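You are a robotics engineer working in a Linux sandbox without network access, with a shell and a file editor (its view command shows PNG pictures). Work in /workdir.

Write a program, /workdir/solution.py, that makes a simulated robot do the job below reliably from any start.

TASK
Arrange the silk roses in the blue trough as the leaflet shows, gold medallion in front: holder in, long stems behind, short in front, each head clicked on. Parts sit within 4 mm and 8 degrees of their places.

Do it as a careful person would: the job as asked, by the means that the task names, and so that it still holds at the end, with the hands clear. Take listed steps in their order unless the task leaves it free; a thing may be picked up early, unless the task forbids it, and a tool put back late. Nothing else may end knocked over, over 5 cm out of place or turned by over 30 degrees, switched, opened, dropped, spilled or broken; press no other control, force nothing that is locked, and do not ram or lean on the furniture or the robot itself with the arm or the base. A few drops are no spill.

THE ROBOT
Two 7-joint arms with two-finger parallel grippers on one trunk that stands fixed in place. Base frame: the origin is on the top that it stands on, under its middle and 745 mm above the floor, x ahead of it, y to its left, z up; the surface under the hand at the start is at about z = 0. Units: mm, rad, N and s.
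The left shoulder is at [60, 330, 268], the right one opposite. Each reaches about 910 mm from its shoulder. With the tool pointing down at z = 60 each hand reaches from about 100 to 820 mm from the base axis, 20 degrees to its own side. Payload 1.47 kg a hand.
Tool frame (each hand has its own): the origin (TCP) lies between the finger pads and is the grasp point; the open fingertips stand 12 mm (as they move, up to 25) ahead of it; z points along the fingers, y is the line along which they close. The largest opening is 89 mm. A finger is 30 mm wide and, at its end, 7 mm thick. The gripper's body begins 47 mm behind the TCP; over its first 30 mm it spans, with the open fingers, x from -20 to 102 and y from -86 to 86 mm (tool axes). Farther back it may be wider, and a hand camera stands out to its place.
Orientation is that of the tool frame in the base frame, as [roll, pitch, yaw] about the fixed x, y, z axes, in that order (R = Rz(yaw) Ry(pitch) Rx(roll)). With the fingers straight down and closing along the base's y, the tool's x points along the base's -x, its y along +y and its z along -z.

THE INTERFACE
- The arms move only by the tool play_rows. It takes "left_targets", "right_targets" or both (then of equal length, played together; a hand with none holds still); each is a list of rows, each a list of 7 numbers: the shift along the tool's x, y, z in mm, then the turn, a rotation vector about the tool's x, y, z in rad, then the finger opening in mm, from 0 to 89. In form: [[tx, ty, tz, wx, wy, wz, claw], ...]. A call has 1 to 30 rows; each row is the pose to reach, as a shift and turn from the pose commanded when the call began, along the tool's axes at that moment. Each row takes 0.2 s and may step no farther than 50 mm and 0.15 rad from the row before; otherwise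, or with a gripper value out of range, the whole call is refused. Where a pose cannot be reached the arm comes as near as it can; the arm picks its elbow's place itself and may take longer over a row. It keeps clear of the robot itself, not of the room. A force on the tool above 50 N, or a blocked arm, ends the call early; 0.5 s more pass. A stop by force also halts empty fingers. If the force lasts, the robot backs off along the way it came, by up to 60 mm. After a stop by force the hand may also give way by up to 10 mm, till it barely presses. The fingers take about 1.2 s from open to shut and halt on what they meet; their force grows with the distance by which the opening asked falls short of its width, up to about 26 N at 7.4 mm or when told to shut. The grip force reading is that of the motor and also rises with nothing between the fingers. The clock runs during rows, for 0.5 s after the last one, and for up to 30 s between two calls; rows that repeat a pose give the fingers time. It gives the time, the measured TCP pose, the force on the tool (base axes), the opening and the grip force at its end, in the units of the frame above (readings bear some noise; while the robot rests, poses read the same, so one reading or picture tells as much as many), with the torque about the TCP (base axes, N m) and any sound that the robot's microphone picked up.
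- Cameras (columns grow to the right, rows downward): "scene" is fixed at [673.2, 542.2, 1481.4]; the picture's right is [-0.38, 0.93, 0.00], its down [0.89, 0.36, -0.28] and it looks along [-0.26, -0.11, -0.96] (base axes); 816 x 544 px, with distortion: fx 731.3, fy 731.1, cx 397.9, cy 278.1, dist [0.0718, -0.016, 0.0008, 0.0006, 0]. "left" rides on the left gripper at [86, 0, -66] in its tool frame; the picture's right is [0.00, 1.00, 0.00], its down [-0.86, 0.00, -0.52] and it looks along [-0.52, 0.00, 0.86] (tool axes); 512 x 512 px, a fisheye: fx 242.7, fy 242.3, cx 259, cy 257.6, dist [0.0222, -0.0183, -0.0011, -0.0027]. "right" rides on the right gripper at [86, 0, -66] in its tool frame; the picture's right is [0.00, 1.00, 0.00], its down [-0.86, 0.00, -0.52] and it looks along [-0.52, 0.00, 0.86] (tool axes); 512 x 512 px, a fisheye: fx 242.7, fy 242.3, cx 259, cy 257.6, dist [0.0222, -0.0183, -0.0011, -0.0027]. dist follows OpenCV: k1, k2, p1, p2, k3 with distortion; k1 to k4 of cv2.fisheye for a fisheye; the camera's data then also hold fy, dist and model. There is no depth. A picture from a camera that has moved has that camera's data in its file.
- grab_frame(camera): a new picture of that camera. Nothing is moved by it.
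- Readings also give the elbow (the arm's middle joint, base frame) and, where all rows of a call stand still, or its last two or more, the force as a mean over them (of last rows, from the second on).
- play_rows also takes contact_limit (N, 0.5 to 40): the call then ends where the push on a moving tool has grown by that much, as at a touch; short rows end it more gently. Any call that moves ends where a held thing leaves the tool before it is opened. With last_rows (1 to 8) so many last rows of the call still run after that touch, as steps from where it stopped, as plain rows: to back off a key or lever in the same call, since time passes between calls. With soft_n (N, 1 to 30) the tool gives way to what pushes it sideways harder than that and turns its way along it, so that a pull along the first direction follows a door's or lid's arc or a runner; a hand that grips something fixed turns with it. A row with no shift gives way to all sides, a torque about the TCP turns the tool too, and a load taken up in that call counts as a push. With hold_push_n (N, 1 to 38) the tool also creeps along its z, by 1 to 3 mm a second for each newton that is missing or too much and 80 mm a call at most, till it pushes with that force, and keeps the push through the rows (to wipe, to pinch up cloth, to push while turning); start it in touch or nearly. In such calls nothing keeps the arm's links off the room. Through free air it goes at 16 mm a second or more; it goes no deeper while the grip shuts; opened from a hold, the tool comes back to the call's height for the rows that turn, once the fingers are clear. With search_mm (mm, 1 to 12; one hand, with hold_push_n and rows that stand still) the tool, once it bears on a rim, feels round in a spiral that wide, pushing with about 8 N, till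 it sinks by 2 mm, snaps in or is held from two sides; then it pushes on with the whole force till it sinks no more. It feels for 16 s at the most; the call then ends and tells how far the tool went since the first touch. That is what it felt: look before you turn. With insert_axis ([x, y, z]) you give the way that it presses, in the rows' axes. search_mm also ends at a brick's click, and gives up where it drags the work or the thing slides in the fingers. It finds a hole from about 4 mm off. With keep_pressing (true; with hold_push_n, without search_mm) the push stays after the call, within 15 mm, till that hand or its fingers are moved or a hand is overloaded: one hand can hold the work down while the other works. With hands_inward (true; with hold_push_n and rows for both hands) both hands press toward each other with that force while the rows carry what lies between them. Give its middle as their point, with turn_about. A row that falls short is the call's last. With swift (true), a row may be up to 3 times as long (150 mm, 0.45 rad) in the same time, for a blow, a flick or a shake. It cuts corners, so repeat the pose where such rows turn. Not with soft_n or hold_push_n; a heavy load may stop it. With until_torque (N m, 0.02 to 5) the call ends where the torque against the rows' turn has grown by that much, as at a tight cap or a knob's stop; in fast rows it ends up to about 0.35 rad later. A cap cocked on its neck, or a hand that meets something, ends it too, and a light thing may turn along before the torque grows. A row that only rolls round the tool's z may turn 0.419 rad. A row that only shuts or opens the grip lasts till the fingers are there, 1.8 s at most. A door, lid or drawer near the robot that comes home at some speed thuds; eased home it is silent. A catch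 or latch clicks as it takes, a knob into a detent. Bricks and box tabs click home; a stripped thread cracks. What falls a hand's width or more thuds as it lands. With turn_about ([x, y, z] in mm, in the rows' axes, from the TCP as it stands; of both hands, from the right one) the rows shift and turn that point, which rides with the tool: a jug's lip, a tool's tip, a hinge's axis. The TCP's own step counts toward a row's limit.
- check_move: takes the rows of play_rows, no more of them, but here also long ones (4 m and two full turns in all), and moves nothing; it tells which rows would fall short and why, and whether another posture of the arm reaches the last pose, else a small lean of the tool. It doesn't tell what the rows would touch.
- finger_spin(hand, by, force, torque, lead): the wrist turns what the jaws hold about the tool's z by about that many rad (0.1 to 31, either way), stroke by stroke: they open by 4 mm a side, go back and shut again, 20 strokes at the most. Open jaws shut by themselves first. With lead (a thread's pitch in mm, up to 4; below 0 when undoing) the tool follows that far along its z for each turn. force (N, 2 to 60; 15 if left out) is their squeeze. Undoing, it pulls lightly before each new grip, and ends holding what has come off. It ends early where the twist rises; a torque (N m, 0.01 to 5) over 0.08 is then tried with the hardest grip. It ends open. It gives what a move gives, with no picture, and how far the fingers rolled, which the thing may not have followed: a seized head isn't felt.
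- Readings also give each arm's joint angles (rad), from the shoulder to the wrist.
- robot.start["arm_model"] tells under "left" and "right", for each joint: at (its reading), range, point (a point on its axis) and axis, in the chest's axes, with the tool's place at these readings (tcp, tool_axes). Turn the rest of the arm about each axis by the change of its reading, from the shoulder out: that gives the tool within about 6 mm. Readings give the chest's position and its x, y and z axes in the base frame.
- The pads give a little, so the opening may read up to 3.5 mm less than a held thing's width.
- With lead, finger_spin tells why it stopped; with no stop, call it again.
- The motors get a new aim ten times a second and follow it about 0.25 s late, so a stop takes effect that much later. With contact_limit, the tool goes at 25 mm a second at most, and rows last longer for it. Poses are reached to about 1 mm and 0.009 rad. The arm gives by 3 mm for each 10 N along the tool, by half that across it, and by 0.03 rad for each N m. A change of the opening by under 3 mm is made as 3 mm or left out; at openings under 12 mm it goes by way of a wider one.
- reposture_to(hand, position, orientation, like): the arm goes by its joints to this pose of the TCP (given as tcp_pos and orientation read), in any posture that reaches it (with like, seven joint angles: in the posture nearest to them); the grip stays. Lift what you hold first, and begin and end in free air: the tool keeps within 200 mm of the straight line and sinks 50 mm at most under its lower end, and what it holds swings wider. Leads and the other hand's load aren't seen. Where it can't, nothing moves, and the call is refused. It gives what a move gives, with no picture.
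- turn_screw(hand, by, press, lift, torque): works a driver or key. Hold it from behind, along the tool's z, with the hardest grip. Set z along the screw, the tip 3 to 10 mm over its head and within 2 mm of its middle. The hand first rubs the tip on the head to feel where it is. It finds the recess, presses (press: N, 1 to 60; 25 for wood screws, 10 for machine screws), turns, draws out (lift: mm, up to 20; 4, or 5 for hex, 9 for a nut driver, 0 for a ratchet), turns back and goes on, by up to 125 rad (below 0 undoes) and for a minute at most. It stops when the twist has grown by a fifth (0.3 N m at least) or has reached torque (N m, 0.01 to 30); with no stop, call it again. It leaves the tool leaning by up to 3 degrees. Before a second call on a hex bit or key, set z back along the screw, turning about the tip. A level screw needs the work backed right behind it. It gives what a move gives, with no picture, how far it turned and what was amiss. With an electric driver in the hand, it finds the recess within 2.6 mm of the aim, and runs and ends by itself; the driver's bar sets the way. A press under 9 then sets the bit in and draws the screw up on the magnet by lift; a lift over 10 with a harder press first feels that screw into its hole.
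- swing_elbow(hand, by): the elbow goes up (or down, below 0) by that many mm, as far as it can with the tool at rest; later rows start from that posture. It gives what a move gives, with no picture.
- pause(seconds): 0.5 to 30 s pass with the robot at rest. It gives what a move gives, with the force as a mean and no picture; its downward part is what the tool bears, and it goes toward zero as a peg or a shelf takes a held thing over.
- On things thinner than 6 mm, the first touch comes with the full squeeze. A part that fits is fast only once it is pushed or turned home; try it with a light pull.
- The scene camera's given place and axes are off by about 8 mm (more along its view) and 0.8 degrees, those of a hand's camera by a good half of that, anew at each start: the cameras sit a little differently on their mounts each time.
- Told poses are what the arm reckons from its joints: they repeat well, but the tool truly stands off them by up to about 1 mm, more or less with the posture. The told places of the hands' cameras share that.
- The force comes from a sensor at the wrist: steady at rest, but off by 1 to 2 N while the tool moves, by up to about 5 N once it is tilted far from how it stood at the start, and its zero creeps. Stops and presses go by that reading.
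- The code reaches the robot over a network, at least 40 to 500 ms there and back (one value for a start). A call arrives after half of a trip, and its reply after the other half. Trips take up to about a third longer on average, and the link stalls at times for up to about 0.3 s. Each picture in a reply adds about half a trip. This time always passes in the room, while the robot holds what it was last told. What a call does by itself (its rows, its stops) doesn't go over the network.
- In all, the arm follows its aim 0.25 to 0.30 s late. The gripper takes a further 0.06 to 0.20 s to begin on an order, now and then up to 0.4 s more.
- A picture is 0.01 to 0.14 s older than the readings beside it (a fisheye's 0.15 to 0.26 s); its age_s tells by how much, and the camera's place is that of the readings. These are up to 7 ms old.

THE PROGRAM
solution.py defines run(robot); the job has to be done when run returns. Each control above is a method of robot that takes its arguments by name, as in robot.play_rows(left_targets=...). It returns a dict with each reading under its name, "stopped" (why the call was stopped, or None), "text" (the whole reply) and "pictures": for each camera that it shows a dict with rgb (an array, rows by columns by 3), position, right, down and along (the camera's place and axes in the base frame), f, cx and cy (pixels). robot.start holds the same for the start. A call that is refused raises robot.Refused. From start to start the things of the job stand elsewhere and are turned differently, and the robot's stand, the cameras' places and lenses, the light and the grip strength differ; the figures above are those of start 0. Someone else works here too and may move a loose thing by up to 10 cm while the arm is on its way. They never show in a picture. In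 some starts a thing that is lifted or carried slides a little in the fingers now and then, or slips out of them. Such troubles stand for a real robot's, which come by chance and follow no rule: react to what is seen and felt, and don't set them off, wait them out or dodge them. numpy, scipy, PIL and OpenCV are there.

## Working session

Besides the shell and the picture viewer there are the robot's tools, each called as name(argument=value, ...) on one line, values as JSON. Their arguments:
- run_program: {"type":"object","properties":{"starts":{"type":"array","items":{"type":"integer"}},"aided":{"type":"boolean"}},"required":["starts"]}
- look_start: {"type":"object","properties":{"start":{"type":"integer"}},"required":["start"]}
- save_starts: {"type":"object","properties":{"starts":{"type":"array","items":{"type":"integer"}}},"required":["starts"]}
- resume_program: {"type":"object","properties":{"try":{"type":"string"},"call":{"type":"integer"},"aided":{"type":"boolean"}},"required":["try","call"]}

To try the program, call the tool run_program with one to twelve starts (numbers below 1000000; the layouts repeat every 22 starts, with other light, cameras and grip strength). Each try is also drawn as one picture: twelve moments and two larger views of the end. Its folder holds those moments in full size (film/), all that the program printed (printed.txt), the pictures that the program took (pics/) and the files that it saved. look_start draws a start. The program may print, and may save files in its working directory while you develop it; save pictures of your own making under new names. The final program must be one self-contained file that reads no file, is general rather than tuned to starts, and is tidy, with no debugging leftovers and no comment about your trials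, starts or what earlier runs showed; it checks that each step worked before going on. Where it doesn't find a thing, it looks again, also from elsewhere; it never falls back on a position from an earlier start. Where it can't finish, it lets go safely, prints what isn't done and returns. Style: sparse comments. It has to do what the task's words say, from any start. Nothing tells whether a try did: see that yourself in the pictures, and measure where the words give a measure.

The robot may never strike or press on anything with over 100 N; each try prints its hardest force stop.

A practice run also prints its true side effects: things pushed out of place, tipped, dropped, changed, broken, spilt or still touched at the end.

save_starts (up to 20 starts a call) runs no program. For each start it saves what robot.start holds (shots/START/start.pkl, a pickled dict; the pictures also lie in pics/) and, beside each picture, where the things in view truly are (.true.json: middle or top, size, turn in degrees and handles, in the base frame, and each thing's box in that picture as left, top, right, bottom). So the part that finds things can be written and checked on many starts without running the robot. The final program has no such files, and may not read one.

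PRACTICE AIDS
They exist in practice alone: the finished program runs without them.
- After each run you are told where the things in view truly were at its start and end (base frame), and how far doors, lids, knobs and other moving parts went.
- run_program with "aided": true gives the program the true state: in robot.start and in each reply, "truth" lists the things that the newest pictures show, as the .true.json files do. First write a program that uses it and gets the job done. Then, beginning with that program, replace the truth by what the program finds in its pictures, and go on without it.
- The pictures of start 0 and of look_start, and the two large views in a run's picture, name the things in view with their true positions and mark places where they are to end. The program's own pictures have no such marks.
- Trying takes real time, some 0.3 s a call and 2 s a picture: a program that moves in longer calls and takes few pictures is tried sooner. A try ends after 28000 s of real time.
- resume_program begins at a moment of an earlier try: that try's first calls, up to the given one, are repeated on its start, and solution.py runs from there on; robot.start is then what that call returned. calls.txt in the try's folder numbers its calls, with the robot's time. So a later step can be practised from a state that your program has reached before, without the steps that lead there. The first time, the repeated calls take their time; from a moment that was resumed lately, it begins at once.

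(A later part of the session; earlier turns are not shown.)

View /workdir/v/a.png

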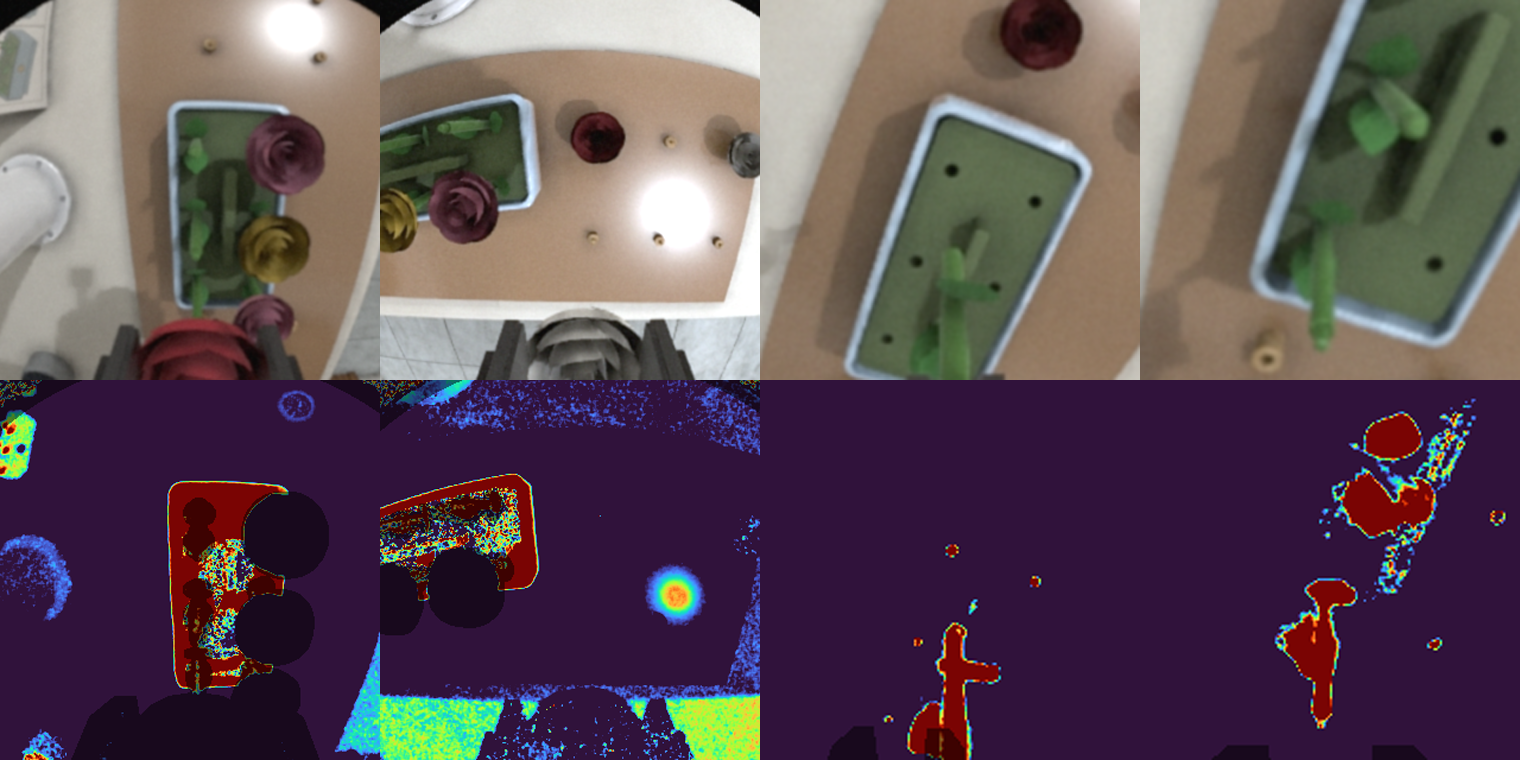

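```bash
cd /workdir && cat dev/motion.py && cat dev/vision.py
```

```text
import copy
import itertools
import math

import cv2
import numpy as np
from scipy.optimize import least_squares
from scipy.spatial.transform import Rotation as Rot

PI = math.pi
UP = np.array([0.0, 0.0, 1.0])


def wrap(a, period=2 * PI):
    return (a + period / 2) % period - period / 2


def way(a):
    return np.array([math.cos(a), math.sin(a), 0.0])


def at(p, z):
    return np.array([p[0], p[1], z], float)


def span(a, b):
    return math.hypot(a[0] - b[0], a[1] - b[1])


def down(yaw):
    """Tool axes with the fingers straight down and the camera's side toward yaw."""
    return np.column_stack([way(yaw), way(yaw - PI / 2), -UP])


def turning(a, b):
    """The shortest turn from direction a to direction b."""
    axis = np.cross(a, b)
    return Rot.from_rotvec(axis / max(np.linalg.norm(axis), 1e-9) * math.atan2(np.linalg.norm(axis), a @ b)).as_matrix()


def bearing(d):
    return math.atan2(d[1], d[0])


class Trouble(Exception):
    pass


class Chain:
    """Kinematics of one arm, used to keep its elbow out of the room behind the robot."""

    def __init__(self, start, side):
        model, chest = start["arm_model"][side], np.array(start["chest position"])
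        self.zero, self.limits = np.array(model["at"]), np.array(model["range"])
        self.points, self.tcp = np.array(model["point"]) + chest, np.array(model["tcp"]) + chest
        self.axes = np.array([a / np.linalg.norm(a) for a in np.array(model["axis"])])
        self.tool = np.array(model["tool_axes"]).T
        self.shoulder = self.points[0]

    def forward(self, q):
        R, t, points, axes = np.eye(3), np.zeros(3), [], []
        turns = Rot.from_rotvec(self.axes * (q - self.zero)[:, None]).as_matrix()
        for p, a, turn in zip(self.points, self.axes, turns):
            points.append(R @ p + t)
            axes.append(R @ a)
            t, R = t + R @ (p - turn @ p), R @ turn
        return R @ self.tcp + t, R @ self.tool, np.array(points), np.array(axes)

    def solve(self, p, R, q):
        """Joint angles near q for a pose, with the fifth joint kept; None if there are none."""
        for _ in range(40):
            here, turned, points, axes = self.forward(q)
            error = np.r_[p - here, 300 * Rot.from_matrix(R @ turned.T).as_rotvec()]
            if np.linalg.norm(error) < 0.5:
                q = np.r_[q[:6], wrap(q[6])]
                room = np.minimum(q - self.limits[:, 0], self.limits[:, 1] - q)
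                return q if room.min() > 0.05 and room[6] > 0.15 and q[3] > 0.6 else None
            J = np.vstack([np.cross(axes, here - points).T, 300 * axes.T])
            J[:, 4] = 0
            step = J.T @ np.linalg.solve(J @ J.T + 25 * np.eye(6), error)
            q = q + step / max(1.0, np.abs(step).max() / 0.3)
        return None

    def postures(self, p, R):
        """Postures for a pose. With the wrist turned over, the elbow stays forward near the shoulder."""
        outward = bearing(p - self.shoulder)
        roll = bearing(R[:, 0]) - outward
        found = []
        for q5, q6, q7 in ((2.95, -1.2, roll - PI), (0.0, 1.2, roll)):
            for lean in (-0.35, 0.35):
                q = self.solve(p, R, np.array([-outward, lean, 0.0, 2.1, q5, q6, q7]))
                if q is not None and abs(q[2]) < 1.9 and self.forward(q)[2][2:4, 0].min() > -115:
                    found.append(q)
        return found

    def lowest(self, q0, q1):
        return min(self.forward(q0 + t * (q1 - q0))[0][2] for t in np.linspace(0, 1, 11))


class Arm:
    def __init__(self, robot, side):
        self.robot, self.side = robot, side
        self.chain = Chain(robot.start, side)
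        self.claw, self.wrist = 89.0, -1
        self.read(robot.start)

    def read(self, reply):
        get = lambda key: np.array(reply[f"{self.side}_{key}"], float)
        self.p, self.q, self.force = get("tcp_pos"), get("joint angles"), get("ft_force")
        self.R = Rot.from_euler("xyz", get("orientation")).as_matrix()
        self.yaw = bearing(self.R[:, 0])
        self.gap, self.text, self.stopped = float(get("finger_gap")), reply["text"], reply["stopped"]
        self.reply = reply

    def play(self, rows, **options):
        rows = [[float(v) for v in row] + [float(self.claw)] for row in rows]
        self.read(self.robot.play_rows(**{f"{self.side}_targets": rows}, **options))

    def shift(self, d, turn=(0, 0, 0), step=30, settle=0, **options):
        """Straight move by d (base axes). True if nothing stopped it."""
        d, turn = self.R.T @ np.asarray(d, float), np.asarray(turn, float)
        n = min(30 - settle, math.ceil(max(np.linalg.norm(d) / step, np.linalg.norm(turn) / 0.14, 1)))
        self.play([np.r_[d, turn] * min(k / n, 1) for k in range(1, n + settle + 1)], **options)
        return not self.stopped and "out of reach" not in self.text

    def move(self, p, R=None, **options):
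        R = down(self.yaw) if R is None else R
        return self.shift(p - self.p, Rot.from_matrix(self.R.T @ R).as_rotvec(), **options)

    def grip(self, claw):
        self.claw = claw
        self.play([np.zeros(6)] * 2)

    def swing(self, q, floor, splits=3):
        """Go by the joints to posture q, in shorter hops where one would dip or is refused."""
        p, R = self.chain.forward(q)[:2]
        if not splits or self.chain.lowest(self.q, q) > floor - 12:
            try:
                self.read(self.robot.reposture_to(
                    hand=self.side, position=p.tolist(), like=q.tolist(),
                    orientation=Rot.from_matrix(R).as_euler("xyz").tolist()))
                return not self.stopped and np.linalg.norm(self.p - p) < 15
            except self.robot.Refused:
                if not splits:
                    return False
        half = (self.q + q) / 2
        p, R = self.chain.forward(half)[:2]
        raised = self.chain.solve(at(p, max(p[2], floor)), R, half)
        return self.swing(half if raised is None else raised, floor, splits - 1) and self.swing(q, floor, splits - 1)

    def travel(self, p, R):
        """Go through free air to a pose, in a posture that keeps the elbow clear."""
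        floor = min(self.p[2], p[2])
        cost = lambda q: (q[5] * self.wrist < 0, np.abs(q - self.q)[:4].max())
        for q in sorted(self.chain.postures(p, R), key=cost):
            if (q[5] * self.q[5] > 0 or self.turn_wrist()) and self.swing(q, floor):
                return True
            if self.stopped:
                break
        return False

    def turn_wrist(self):
        options = self.chain.postures(self.chain.shoulder + [350, 0, 60], down(PI / 2))
        for sign in (np.sign(self.q[5]), -np.sign(self.q[5])):
            q = min((q for q in options if q[5] * sign > 0), key=lambda q: np.abs(q - self.q)[:4].max())
            if not self.swing(q, min(self.p[2], 280)):
                return False
        return True
def spin(a):
    return np.column_stack([way(a), way(a + PI / 2), UP])


def ramp(v, lo, hi):
    return np.clip((v - lo) / (hi - lo), 0, 1).astype(np.float32)


def box(xs, ys, zs):
    return np.stack(np.meshgrid(xs, ys, zs, indexing="ij"), -1).reshape(-1, 3).astype(float)


def ring(radius, z, n=12):
    return np.array([at(radius * way(2 * PI * k / n), z) for k in range(n)])


def rounded(length, width, radius, z):
    corners = box(np.linspace(-1, 1, 5), (-1, 1), [0]) * [length / 2 - radius, width / 2 - radius, 0]
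    return np.vstack([ring(radius, z, 16) + corner for corner in corners])


def stem_parts(length):
    """A stem with its foot at the origin; the lower leaf points along x."""
    outline = [(0, 1), (0.2, 7.2), (0.45, 9.9), (0.75, 6.6), (1, 0)]
    leaf = np.array([[3.3 + 18.9 * t, side * w, 44 + 24.1 * t] for t, w in outline for side in (-1, 1)])
    return [np.vstack([ring(3.7, 0), ring(3.7, length - 8)]), np.vstack([ring(2.2, length - 8), ring(2.2, length)]),
            leaf - 1.7 * UP, leaf * [-1, 1, 1] + 1.7 * UP]


BOARD, SOCKET, FLOOR, TOP = 9.0, 22.0, 44.0, 80.0
LENGTH = {"long": 128.0, "short": 93.0}
HOLES = box((-66, 0, 66), (-28, 28), [0])
HEAD = [np.vstack([ring(26.3, 0, 24), ring(23, 7, 16), ring(10, 10), ring(22.5, -10, 16), ring(14, -18)])]
PARTS = {
    "trough": [np.vstack([rounded(211, 106, 14, 81), rounded(207, 102, 12, 85), rounded(202, 97, 10, 43),
                          rounded(160, 60, 10, 9)])],
    "holder": [np.vstack([rounded(194, 89, 9, 0), rounded(190, 85, 9, -44)])],
    "long": stem_parts(128), "short": stem_parts(93),
    "pink": HEAD, "red": HEAD, "yellow": HEAD, "white": HEAD,
}
COVER = {
    "trough": lambda v: ramp(v.b - v.r, 0.0, 0.25),
    "filled trough": lambda v: np.maximum(ramp(v.b - v.r, 0.0, 0.25), ramp(v.b - v.r, -0.38, -0.28) * ramp(v.r, 0.0, -0.1)),
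    "holder": lambda v: ramp(v.green, 0.08, 0.25),
    "stem": lambda v: ramp(v.green, 0.08, 0.35),
    "stem on holder": lambda v: ramp(v.green / np.median(np.r_[v.green[(abs(v.green - 0.33) < 0.15) & v.open], 0.33]), 1.25, 1.6),
    "gold": lambda v: ramp(v.b, -0.45, -0.8) * ramp(v.r, 0.1, 0.25),
    "pink": lambda v: ramp(v.r + v.b, 0.15, 0.55),
    "red": lambda v: ramp(v.r + v.b, 0.2, 0.8),
    "yellow": lambda v: ramp(v.b, -0.45, -0.85) * ramp(v.r, -0.1, 0.05),
    "white": lambda v: ramp(abs(v.r - v.b - 0.06), 0.27, 0.14) * ramp(v.green, 0.27, 0.17) * ramp(v.light, 1.0, 0.85),
}


class Thing:
    """A thing's kind and pose; sunk is how much of its lower end is out of sight."""

    def __init__(self, kind, p, R=np.eye(3), sunk=-np.inf):
        self.kind, self.p, self.R, self.sunk = kind, np.asarray(p, float), R, sunk
        self.yaw, self.lean = bearing(R[:, 0]), math.acos(np.clip(R[2, 2], -1, 1))

    def point(self, local):
        return self.p + np.asarray(local, float) @ self.R.T

    def parts(self):
        return [self.point(np.maximum(part, [-np.inf, -np.inf, self.sunk])) for part in PARTS[self.kind]]

    def cloud(self):
        return np.vstack([np.linspace(part, np.roll(part, k, 0), 12).reshape(-1, 3)
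                          for part in self.parts() for k in (1, len(part) // 4, len(part) // 2)])

    def moved(self, shift, turn=np.eye(3), pivot=np.zeros(3)):
        return Thing(self.kind, pivot + shift + turn @ (self.p - pivot), turn @ self.R, self.sunk)

    def on(self, frame):
        """From the axes of frame to those of the base."""
        return self.moved(frame.p, frame.R)

    def seen_from(self, frame):
        return self.moved(-frame.p @ frame.R, frame.R.T)


class View:
    """A picture of the hand camera, white-balanced on the gripper's body."""

    def __init__(self, picture, arm, mount):
        axes = np.column_stack([picture[key] for key in ("right", "down", "along")])
        self.told = np.array(picture["position"], float), Rot.from_matrix(axes).as_matrix()
        self.f, self.c = np.array([picture["f"], picture["fy"]]), np.array([picture["cx"], picture["cy"]])
        self.k = np.array(picture["dist"], float)
        self.place(mount)
        raw = picture["rgb"].astype(np.float32)
        white = np.median(raw[470:495, 215:300], (0, 1))
        rgb = cv2.GaussianBlur(np.minimum(raw / white, 255 / white.max()), (0, 0), 0.6) + 0.02
        self.light = rgb[..., 1]
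        self.r, self.b = np.log(rgb[..., 0] / self.light), np.log(rgb[..., 2] / self.light)
        self.green = np.minimum(-0.6 * self.r - 0.5 * self.b, 0.1 - 2 * self.r)
        rows, columns = np.indices(self.light.shape)
        self.open = (np.hypot(columns - self.c[0], rows - self.c[1]) < 258) & (rows < 400)
        g, tip = 0.48 * arm.gap + 0.5, 26 - 13 * (arm.gap / 89) ** 2.5
        finger = np.vstack([box((-16, 16), (g, g + 9), [tip]), box((-16, 16), (g, g + 16), (tip - 13, tip - 42))])
        link = np.vstack([box((-14, 14), (g + 2, g + 26), [tip - 40]), box((-9, 9), (20, g + 55), [-52])])
        self.hide([arm.p + part * [1, side, 1] @ arm.R.T for part in (finger, link) for side in (-1, 1)])

    def place(self, mount):
        p, R = self.told
        self.p, self.R = p + R @ mount[:3], R @ Rot.from_rotvec(mount[3:]).as_matrix()
        return self

    def bend(self, t):
        return 1 + t ** 2 * (self.k[0] + t ** 2 * (self.k[1] + t ** 2 * (self.k[2] + t ** 2 * self.k[3])))

    def pixel(self, points):
        X = (points - self.p) @ self.R
        r = np.hypot(X[..., 0], X[..., 1]) + 1e-9
        t = np.arctan2(r, X[..., 2])
        return X[..., :2] * (t * self.bend(np.minimum(t, 1.4)) / r)[..., None] * self.f + self.c

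    def hit(self, pixels, z):
        """Where the rays through these pixels meet the level z."""
        x = (pixels - self.c) / self.f
        t = r = np.hypot(x[..., 0], x[..., 1]) + 1e-9
        for _ in range(5):
            t = r / self.bend(t)
        ray = np.concatenate([x * (np.sin(t) / r)[..., None], np.cos(t)[..., None]], -1) @ self.R.T
        return self.p + ray * ((z - self.p[2]) / np.minimum(ray[..., 2], -0.05))[..., None]

    def hide(self, parts, rim=0):
        """Leave these convex parts out of all that is measured in this view."""
        mask = np.zeros(self.open.shape, np.uint8)
        for part in parts:
            cv2.fillConvexPoly(mask, cv2.convexHull(self.pixel(part).round().astype(np.int32)), 1)
        self.open = self.open & (cv2.dilate(mask, np.ones((2 * rim + 1,) * 2, np.uint8)) == 0)
        return self

    def sample(self, image, points):
        """The image's values at these points; NaN where they aren't in view."""
        column, row = np.clip(self.pixel(points).round().astype(int), 0, len(image) - 1).T
        return np.where(self.open[row, column], image[row, column], np.nan)

    def holes(self):
        """Pixels of small dark spots in the holder's green."""
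        around = cv2.medianBlur((np.clip(self.light, 0, 1) * 255).astype(np.uint8), 25) / 255
        dark = 1 - self.light / np.maximum(around, 0.03)
        count, labels, stats, _ = cv2.connectedComponentsWithStats(((dark > 0.3) & self.open).astype(np.uint8))
        found = []
        for n in range(1, count):
            x, y, w, h, area = stats[n]
            if 8 < area < 330 and area > 0.55 * w * h and max(w, h) < 2 * min(w, h) and min(x, y) > 4:
                crop = np.s_[y - 4:y + h + 4, x - 4:x + w + 4]
                spot = cv2.dilate((labels[crop] == n).astype(np.uint8), np.ones((3, 3), np.uint8)) > 0
                if np.mean(self.green[crop][~spot] > 0.15) > 0.8 and self.open[crop][spot].all():
                    m = cv2.moments(ramp(dark[crop], 0.12, 0.42) * spot)
                    found.append([x - 4 + m["m10"] / m["m00"], y - 4 + m["m01"] / m["m00"]])
        return np.array(found).reshape(-1, 2)


class Patch:
    """The part of a view around some points, redrawn without distortion."""

    def __init__(self, view, cover, points, margin):
        rays = (points - view.p) / np.linalg.norm(points - view.p, axis=1)[:, None]
        along = rays.mean(0) / np.linalg.norm(rays.mean(0))
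        side = np.cross(rays[np.argmin(rays @ along)], along)
        side /= np.linalg.norm(side)
        self.p, self.R = view.p, np.column_stack([side, np.cross(along, side), along])
        self.f, self.corner = view.f[0], 0
        self.f *= min(1, 200 / np.ptp(self.flat(points), axis=0).max())
        flat = self.flat(points)
        self.corner, self.size = flat.min(0) - margin, tuple(int(n) for n in np.ptp(flat, axis=0) + 2 * margin)
        u, v = np.meshgrid(*[np.arange(n) + c for n, c in zip(self.size, self.corner)])
        source = view.pixel(view.p + np.dstack([u, v, np.full_like(u, self.f)]) @ self.R.T).astype(np.float32)
        self.cover, self.open = (cv2.remap(a.astype(np.float32), source, None, cv2.INTER_LINEAR) for a in (cover, view.open))

    def flat(self, points):
        X = (points - self.p) @ self.R
        return X[:, :2] / np.maximum(X[:, 2:], 5) * self.f - self.corner

    def draw(self, parts):
        canvas = np.zeros((4 * self.size[1], 4 * self.size[0]), np.uint8)
        for part in parts:
            outline = cv2.convexHull(np.clip(self.flat(part) * 64 + 24, -9e4, 9e4).astype(np.int32))
            cv2.fillConvexPoly(canvas, outline, 255, shift=4)
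        return cv2.resize(canvas, self.size, interpolation=cv2.INTER_AREA) / np.float32(255)

    def misfit(self, parts, blur):
        return cv2.GaussianBlur((self.draw(parts) - self.cover) * self.open, (0, 0), blur).ravel()


def fit(views, cover, thing, doubt, axes=np.eye(3), pivot=None, blurs=(3, 1)):
    """Move a thing till its outline matches the cover in all views.

    doubt gives the expected shifts along and turns about the axes; zeros keep them. The result tells the
    share of the outline that is covered, the cover that spills over it, and a gain to rank rival fits by.
    """
    pivot, points = thing.p if pivot is None else pivot, np.vstack(thing.parts())
    patches = [Patch(view, COVER[cover](view), points, 4 * blurs[0]) for view in views]
    levers = [np.linalg.norm(np.cross(axis, points - pivot), axis=1).max() for axis in axes.T]
    doubt = np.array(doubt, float)
    steps = np.diag(0.5 / np.r_[1, 1, 1, levers])[doubt > 0]
    stiff, x = np.diag(0.3 * (steps.sum(1) / doubt[doubt > 0]) ** 2), np.zeros(len(steps))

    def posed(x):
        shift, turn = (x @ steps).reshape(2, 3) @ axes.T
        return thing.moved(shift, Rot.from_rotvec(turn).as_matrix(), pivot)

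    def misfit(x, blur):
        parts = posed(x).parts()
        return np.concatenate([patch.misfit(parts, blur) for patch in patches])

    for blur in blurs:
        for _ in range(10):
            J = np.array([misfit(x + e, blur) - misfit(x - e, blur) for e in np.eye(len(x))]) / 2
            move = np.linalg.solve(J @ J.T + stiff + 0.01 * np.eye(len(x)), -J @ misfit(x, blur) - stiff @ x)
            x = x + np.clip(move, -3 * blur, 3 * blur)
            if np.abs(move).max() < 0.1 * blur:
                break
    found = posed(x)
    drawn = [patch.draw(found.parts()) * patch.open for patch in patches]
    area, met = np.array([[d.sum(), (d * patch.cover).sum()] for d, patch in zip(drawn, patches)]).T
    found.share = met.sum() / max(area.sum(), 60)
    found.spill = sum((patch.cover * patch.open).sum() for patch in patches) / max(met.sum(), 1) - 1
    found.gain = (2 * met - area) @ [patch.f ** -2 for patch in patches]
    return found


def match_holes(view, z, stretch):
    """The holder with its top at level z, and the numbers and pixels of its holes; None if not seen."""
    pixels = view.holes()
    spots, pattern, found = view.hit(pixels, z) @ [1, 1j, 0], HOLES @ [1, 1j, 0], None
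    for a, b in itertools.combinations(spots, 2):
        for i, j in itertools.permutations(range(6), 2):
            turn = (b - a) / (pattern[j] - pattern[i])
            if abs(abs(turn) - 1) < stretch and turn.imag >= 0:
                apart = np.abs((a + turn * (pattern - pattern[i]))[:, None] - spots)
                seen = np.flatnonzero(apart.min(1) < 3)
                if len(seen) > (len(found[1]) if found else 4):
                    near = apart.argmin(1)[seen]
                    turn, middle = np.polyfit(pattern[seen], spots[near], 1)
                    found = Thing("holder", [middle.real, middle.imag, z], spin(np.angle(turn))), seen, pixels[near]
    return found


def calibrate(sights):
    """The camera's offset on its mount and the holder's pose, from its holes in several views."""
    first = sights[0][1]

    def misfit(x):
        holes = Thing("holder", at(x[6:], first.p[2]), spin(x[8])).point(HOLES)
        errors = [view.place(x[:6]).pixel(holes[seen if holder.R[:, 0] @ first.R[:, 0] > 0 else 5 - seen]) - pixels
                  for view, holder, seen, pixels in sights]
        return np.r_[np.vstack(errors).ravel(), 0.04 * x[:3], 30 * x[3:6]]

    best = least_squares(misfit, np.r_[np.zeros(6), first.p[:2], first.yaw], x_scale="jac")
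    return best.x[:6], Thing("holder", at(best.x[6:], first.p[2]), spin(best.x[8])), best.fun[:-6].std()


XS, YS = np.arange(150, 640, 2.0), np.arange(-300, 820, 2.0)


def agreed(views, cover, points):
    """The least cover of each point among the three nearest views, if two of them show it."""
    values = np.array([view.sample(COVER[cover](view), points) for view in views])
    order = np.argsort([np.linalg.norm(points - view.p, axis=1) for view in views], 0)
    values = np.take_along_axis(values, order[:3], 0)
    return np.where(np.isfinite(values).sum(0) > 1, np.nan_to_num(values, nan=1).min(0), 0)


def within(trough, points, rim):
    return (np.abs((points - trough.p) @ trough.R)[..., :2] < [105 + rim, 52.5 + rim]).all(-1)


def find_trough(views, cover):
    points = box(XS, YS, [70])
    mask = (agreed(views, cover, points) > 0.5).reshape(len(XS), -1).astype(np.uint8)
    _, labels, stats, _ = cv2.connectedComponentsWithStats(mask)
    if stats[1:, 4].max(initial=0) < 2500:
        return None
    points = points[labels.ravel() == 1 + stats[1:, 4].argmax()]
    x, y, _ = np.linalg.svd(points - points.mean(0), full_matrices=False)[2][0]
    return Thing("trough", at(points.mean(0), 0), spin(math.atan2(y, x) % PI))


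def best_fit(views, guesses, doubt):
    rough = [fit(views, "stem", guess, doubt, blurs=(2.5,)) for guess in guesses]
    return fit(views, "stem", max(rough, key=lambda stem: stem.gain), doubt, blurs=(2, 1))


def nearest(views, p, count):
    return sorted(views, key=lambda view: span(view.p, p))[:count]


def find_stems(views, trough):
    """The stems outside the trough: first those that stand, then those that lie."""
    points = box(XS, YS, [0])
    points, stems = points[~within(trough, points, 3)], []
    spots = points[agreed(views, "stem", points + 50 * UP) > 0.3]
    height = np.mean([agreed(views, "stem", spots + z * UP) for z in range(34, 94, 6)], 0)
    for spot in spots[np.argsort(-height)[:(height > 0.75).sum()]]:
        if all(span(spot, stem.p) > 12 for stem in stems):
            guesses = [Thing(kind, at(spot, BOARD), spin(k * PI / 3), SOCKET) for kind in LENGTH for k in range(3)]
            stems.append(best_fit(nearest(views, spot, 3), guesses, (4, 4, 0, 0, 0, 1)))
    stems = [stem for stem in stems if stem.share > 0.5]
    views = [copy.copy(view).hide(trough.parts() + [part for stem in stems for part in stem.parts()], 3) for view in views]
    levels = np.arange(4, 50, 5)
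    filled = np.array([agreed(views, "stem", points + z * UP) for z in levels]) > 0.5
    mask = np.zeros((len(XS), len(YS)), np.uint8)
    cells = tuple(((points[:, :2] - [XS[0], YS[0]]) / 2).round().astype(int).T)
    mask[cells] = filled.any(0)
    count, labels = cv2.connectedComponents(cv2.dilate(mask, np.ones((5, 5), np.uint8)))
    for n in range(1, count):
        level, cell = np.nonzero(filled & (labels[cells] == n))
        cloud = points[cell] + levels[level, None] * UP
        if len(cloud) > 80:
            axis = np.linalg.svd(cloud - cloud.mean(0), full_matrices=False)[2][0]
            ends = np.percentile((cloud - cloud.mean(0)) @ axis, [1, 99])
            if ends[1] - ends[0] > 55:
                middle = cloud.mean(0) + ends.mean() * axis
                stems.append(best_fit(nearest(views, middle, 3), lying(middle, axis), (8, 8, 8, 0.5, 0.5, 0.5)))
    return [stem for stem in stems if stem.share > 0.5]


def lying(middle, axis):
    """The ways in which a stem may lie along an axis."""
    side = np.cross(UP, axis) / np.linalg.norm(np.cross(UP, axis))
    return [Thing(kind, middle - z * length / 2, np.column_stack([side, np.cross(z, side), z]) @ spin(roll))
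            for kind, length in LENGTH.items() for z in (axis, -axis) for roll in (-PI / 4, 0, PI / 4)]


def shade(view, head):
    """The colour of a head that matched as red or pink."""
    points = head.point(box(*[np.arange(-12, 13, 2)] * 2, [0]))
    red, blue = (np.nansum(view.sample(np.exp(channel) * view.light, points)) for channel in (view.r, view.b))
    return head.kind if head.kind not in ("pink", "red") else "red" if red > 2 * blue else "pink"


def find_heads(views, trough, colour):
    """Places where a disc of this colour stands out from its surroundings, the clearest first."""
    points = box(XS, YS, [48])
    cover = agreed(views, colour, points).reshape(len(XS), -1)
    radius = 2 * np.hypot(*np.mgrid[-20:21, -20:21])
    disc, around = radius < 20, (radius > 30) & (radius < 38)
    score = cv2.filter2D(cover, -1, disc / disc.sum() - around / around.sum()).ravel()
    score[within(trough, points, 15)] = 0
    heads = []
    while score.max() > 0.4:
        heads.append(Thing(colour, at(points[score.argmax()], 52)))
        score[np.linalg.norm(points - heads[-1].p, axis=1) < 40] = 0
    return [head for head in heads if shade(*nearest(views, head.p, 1), head) == colour]
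```

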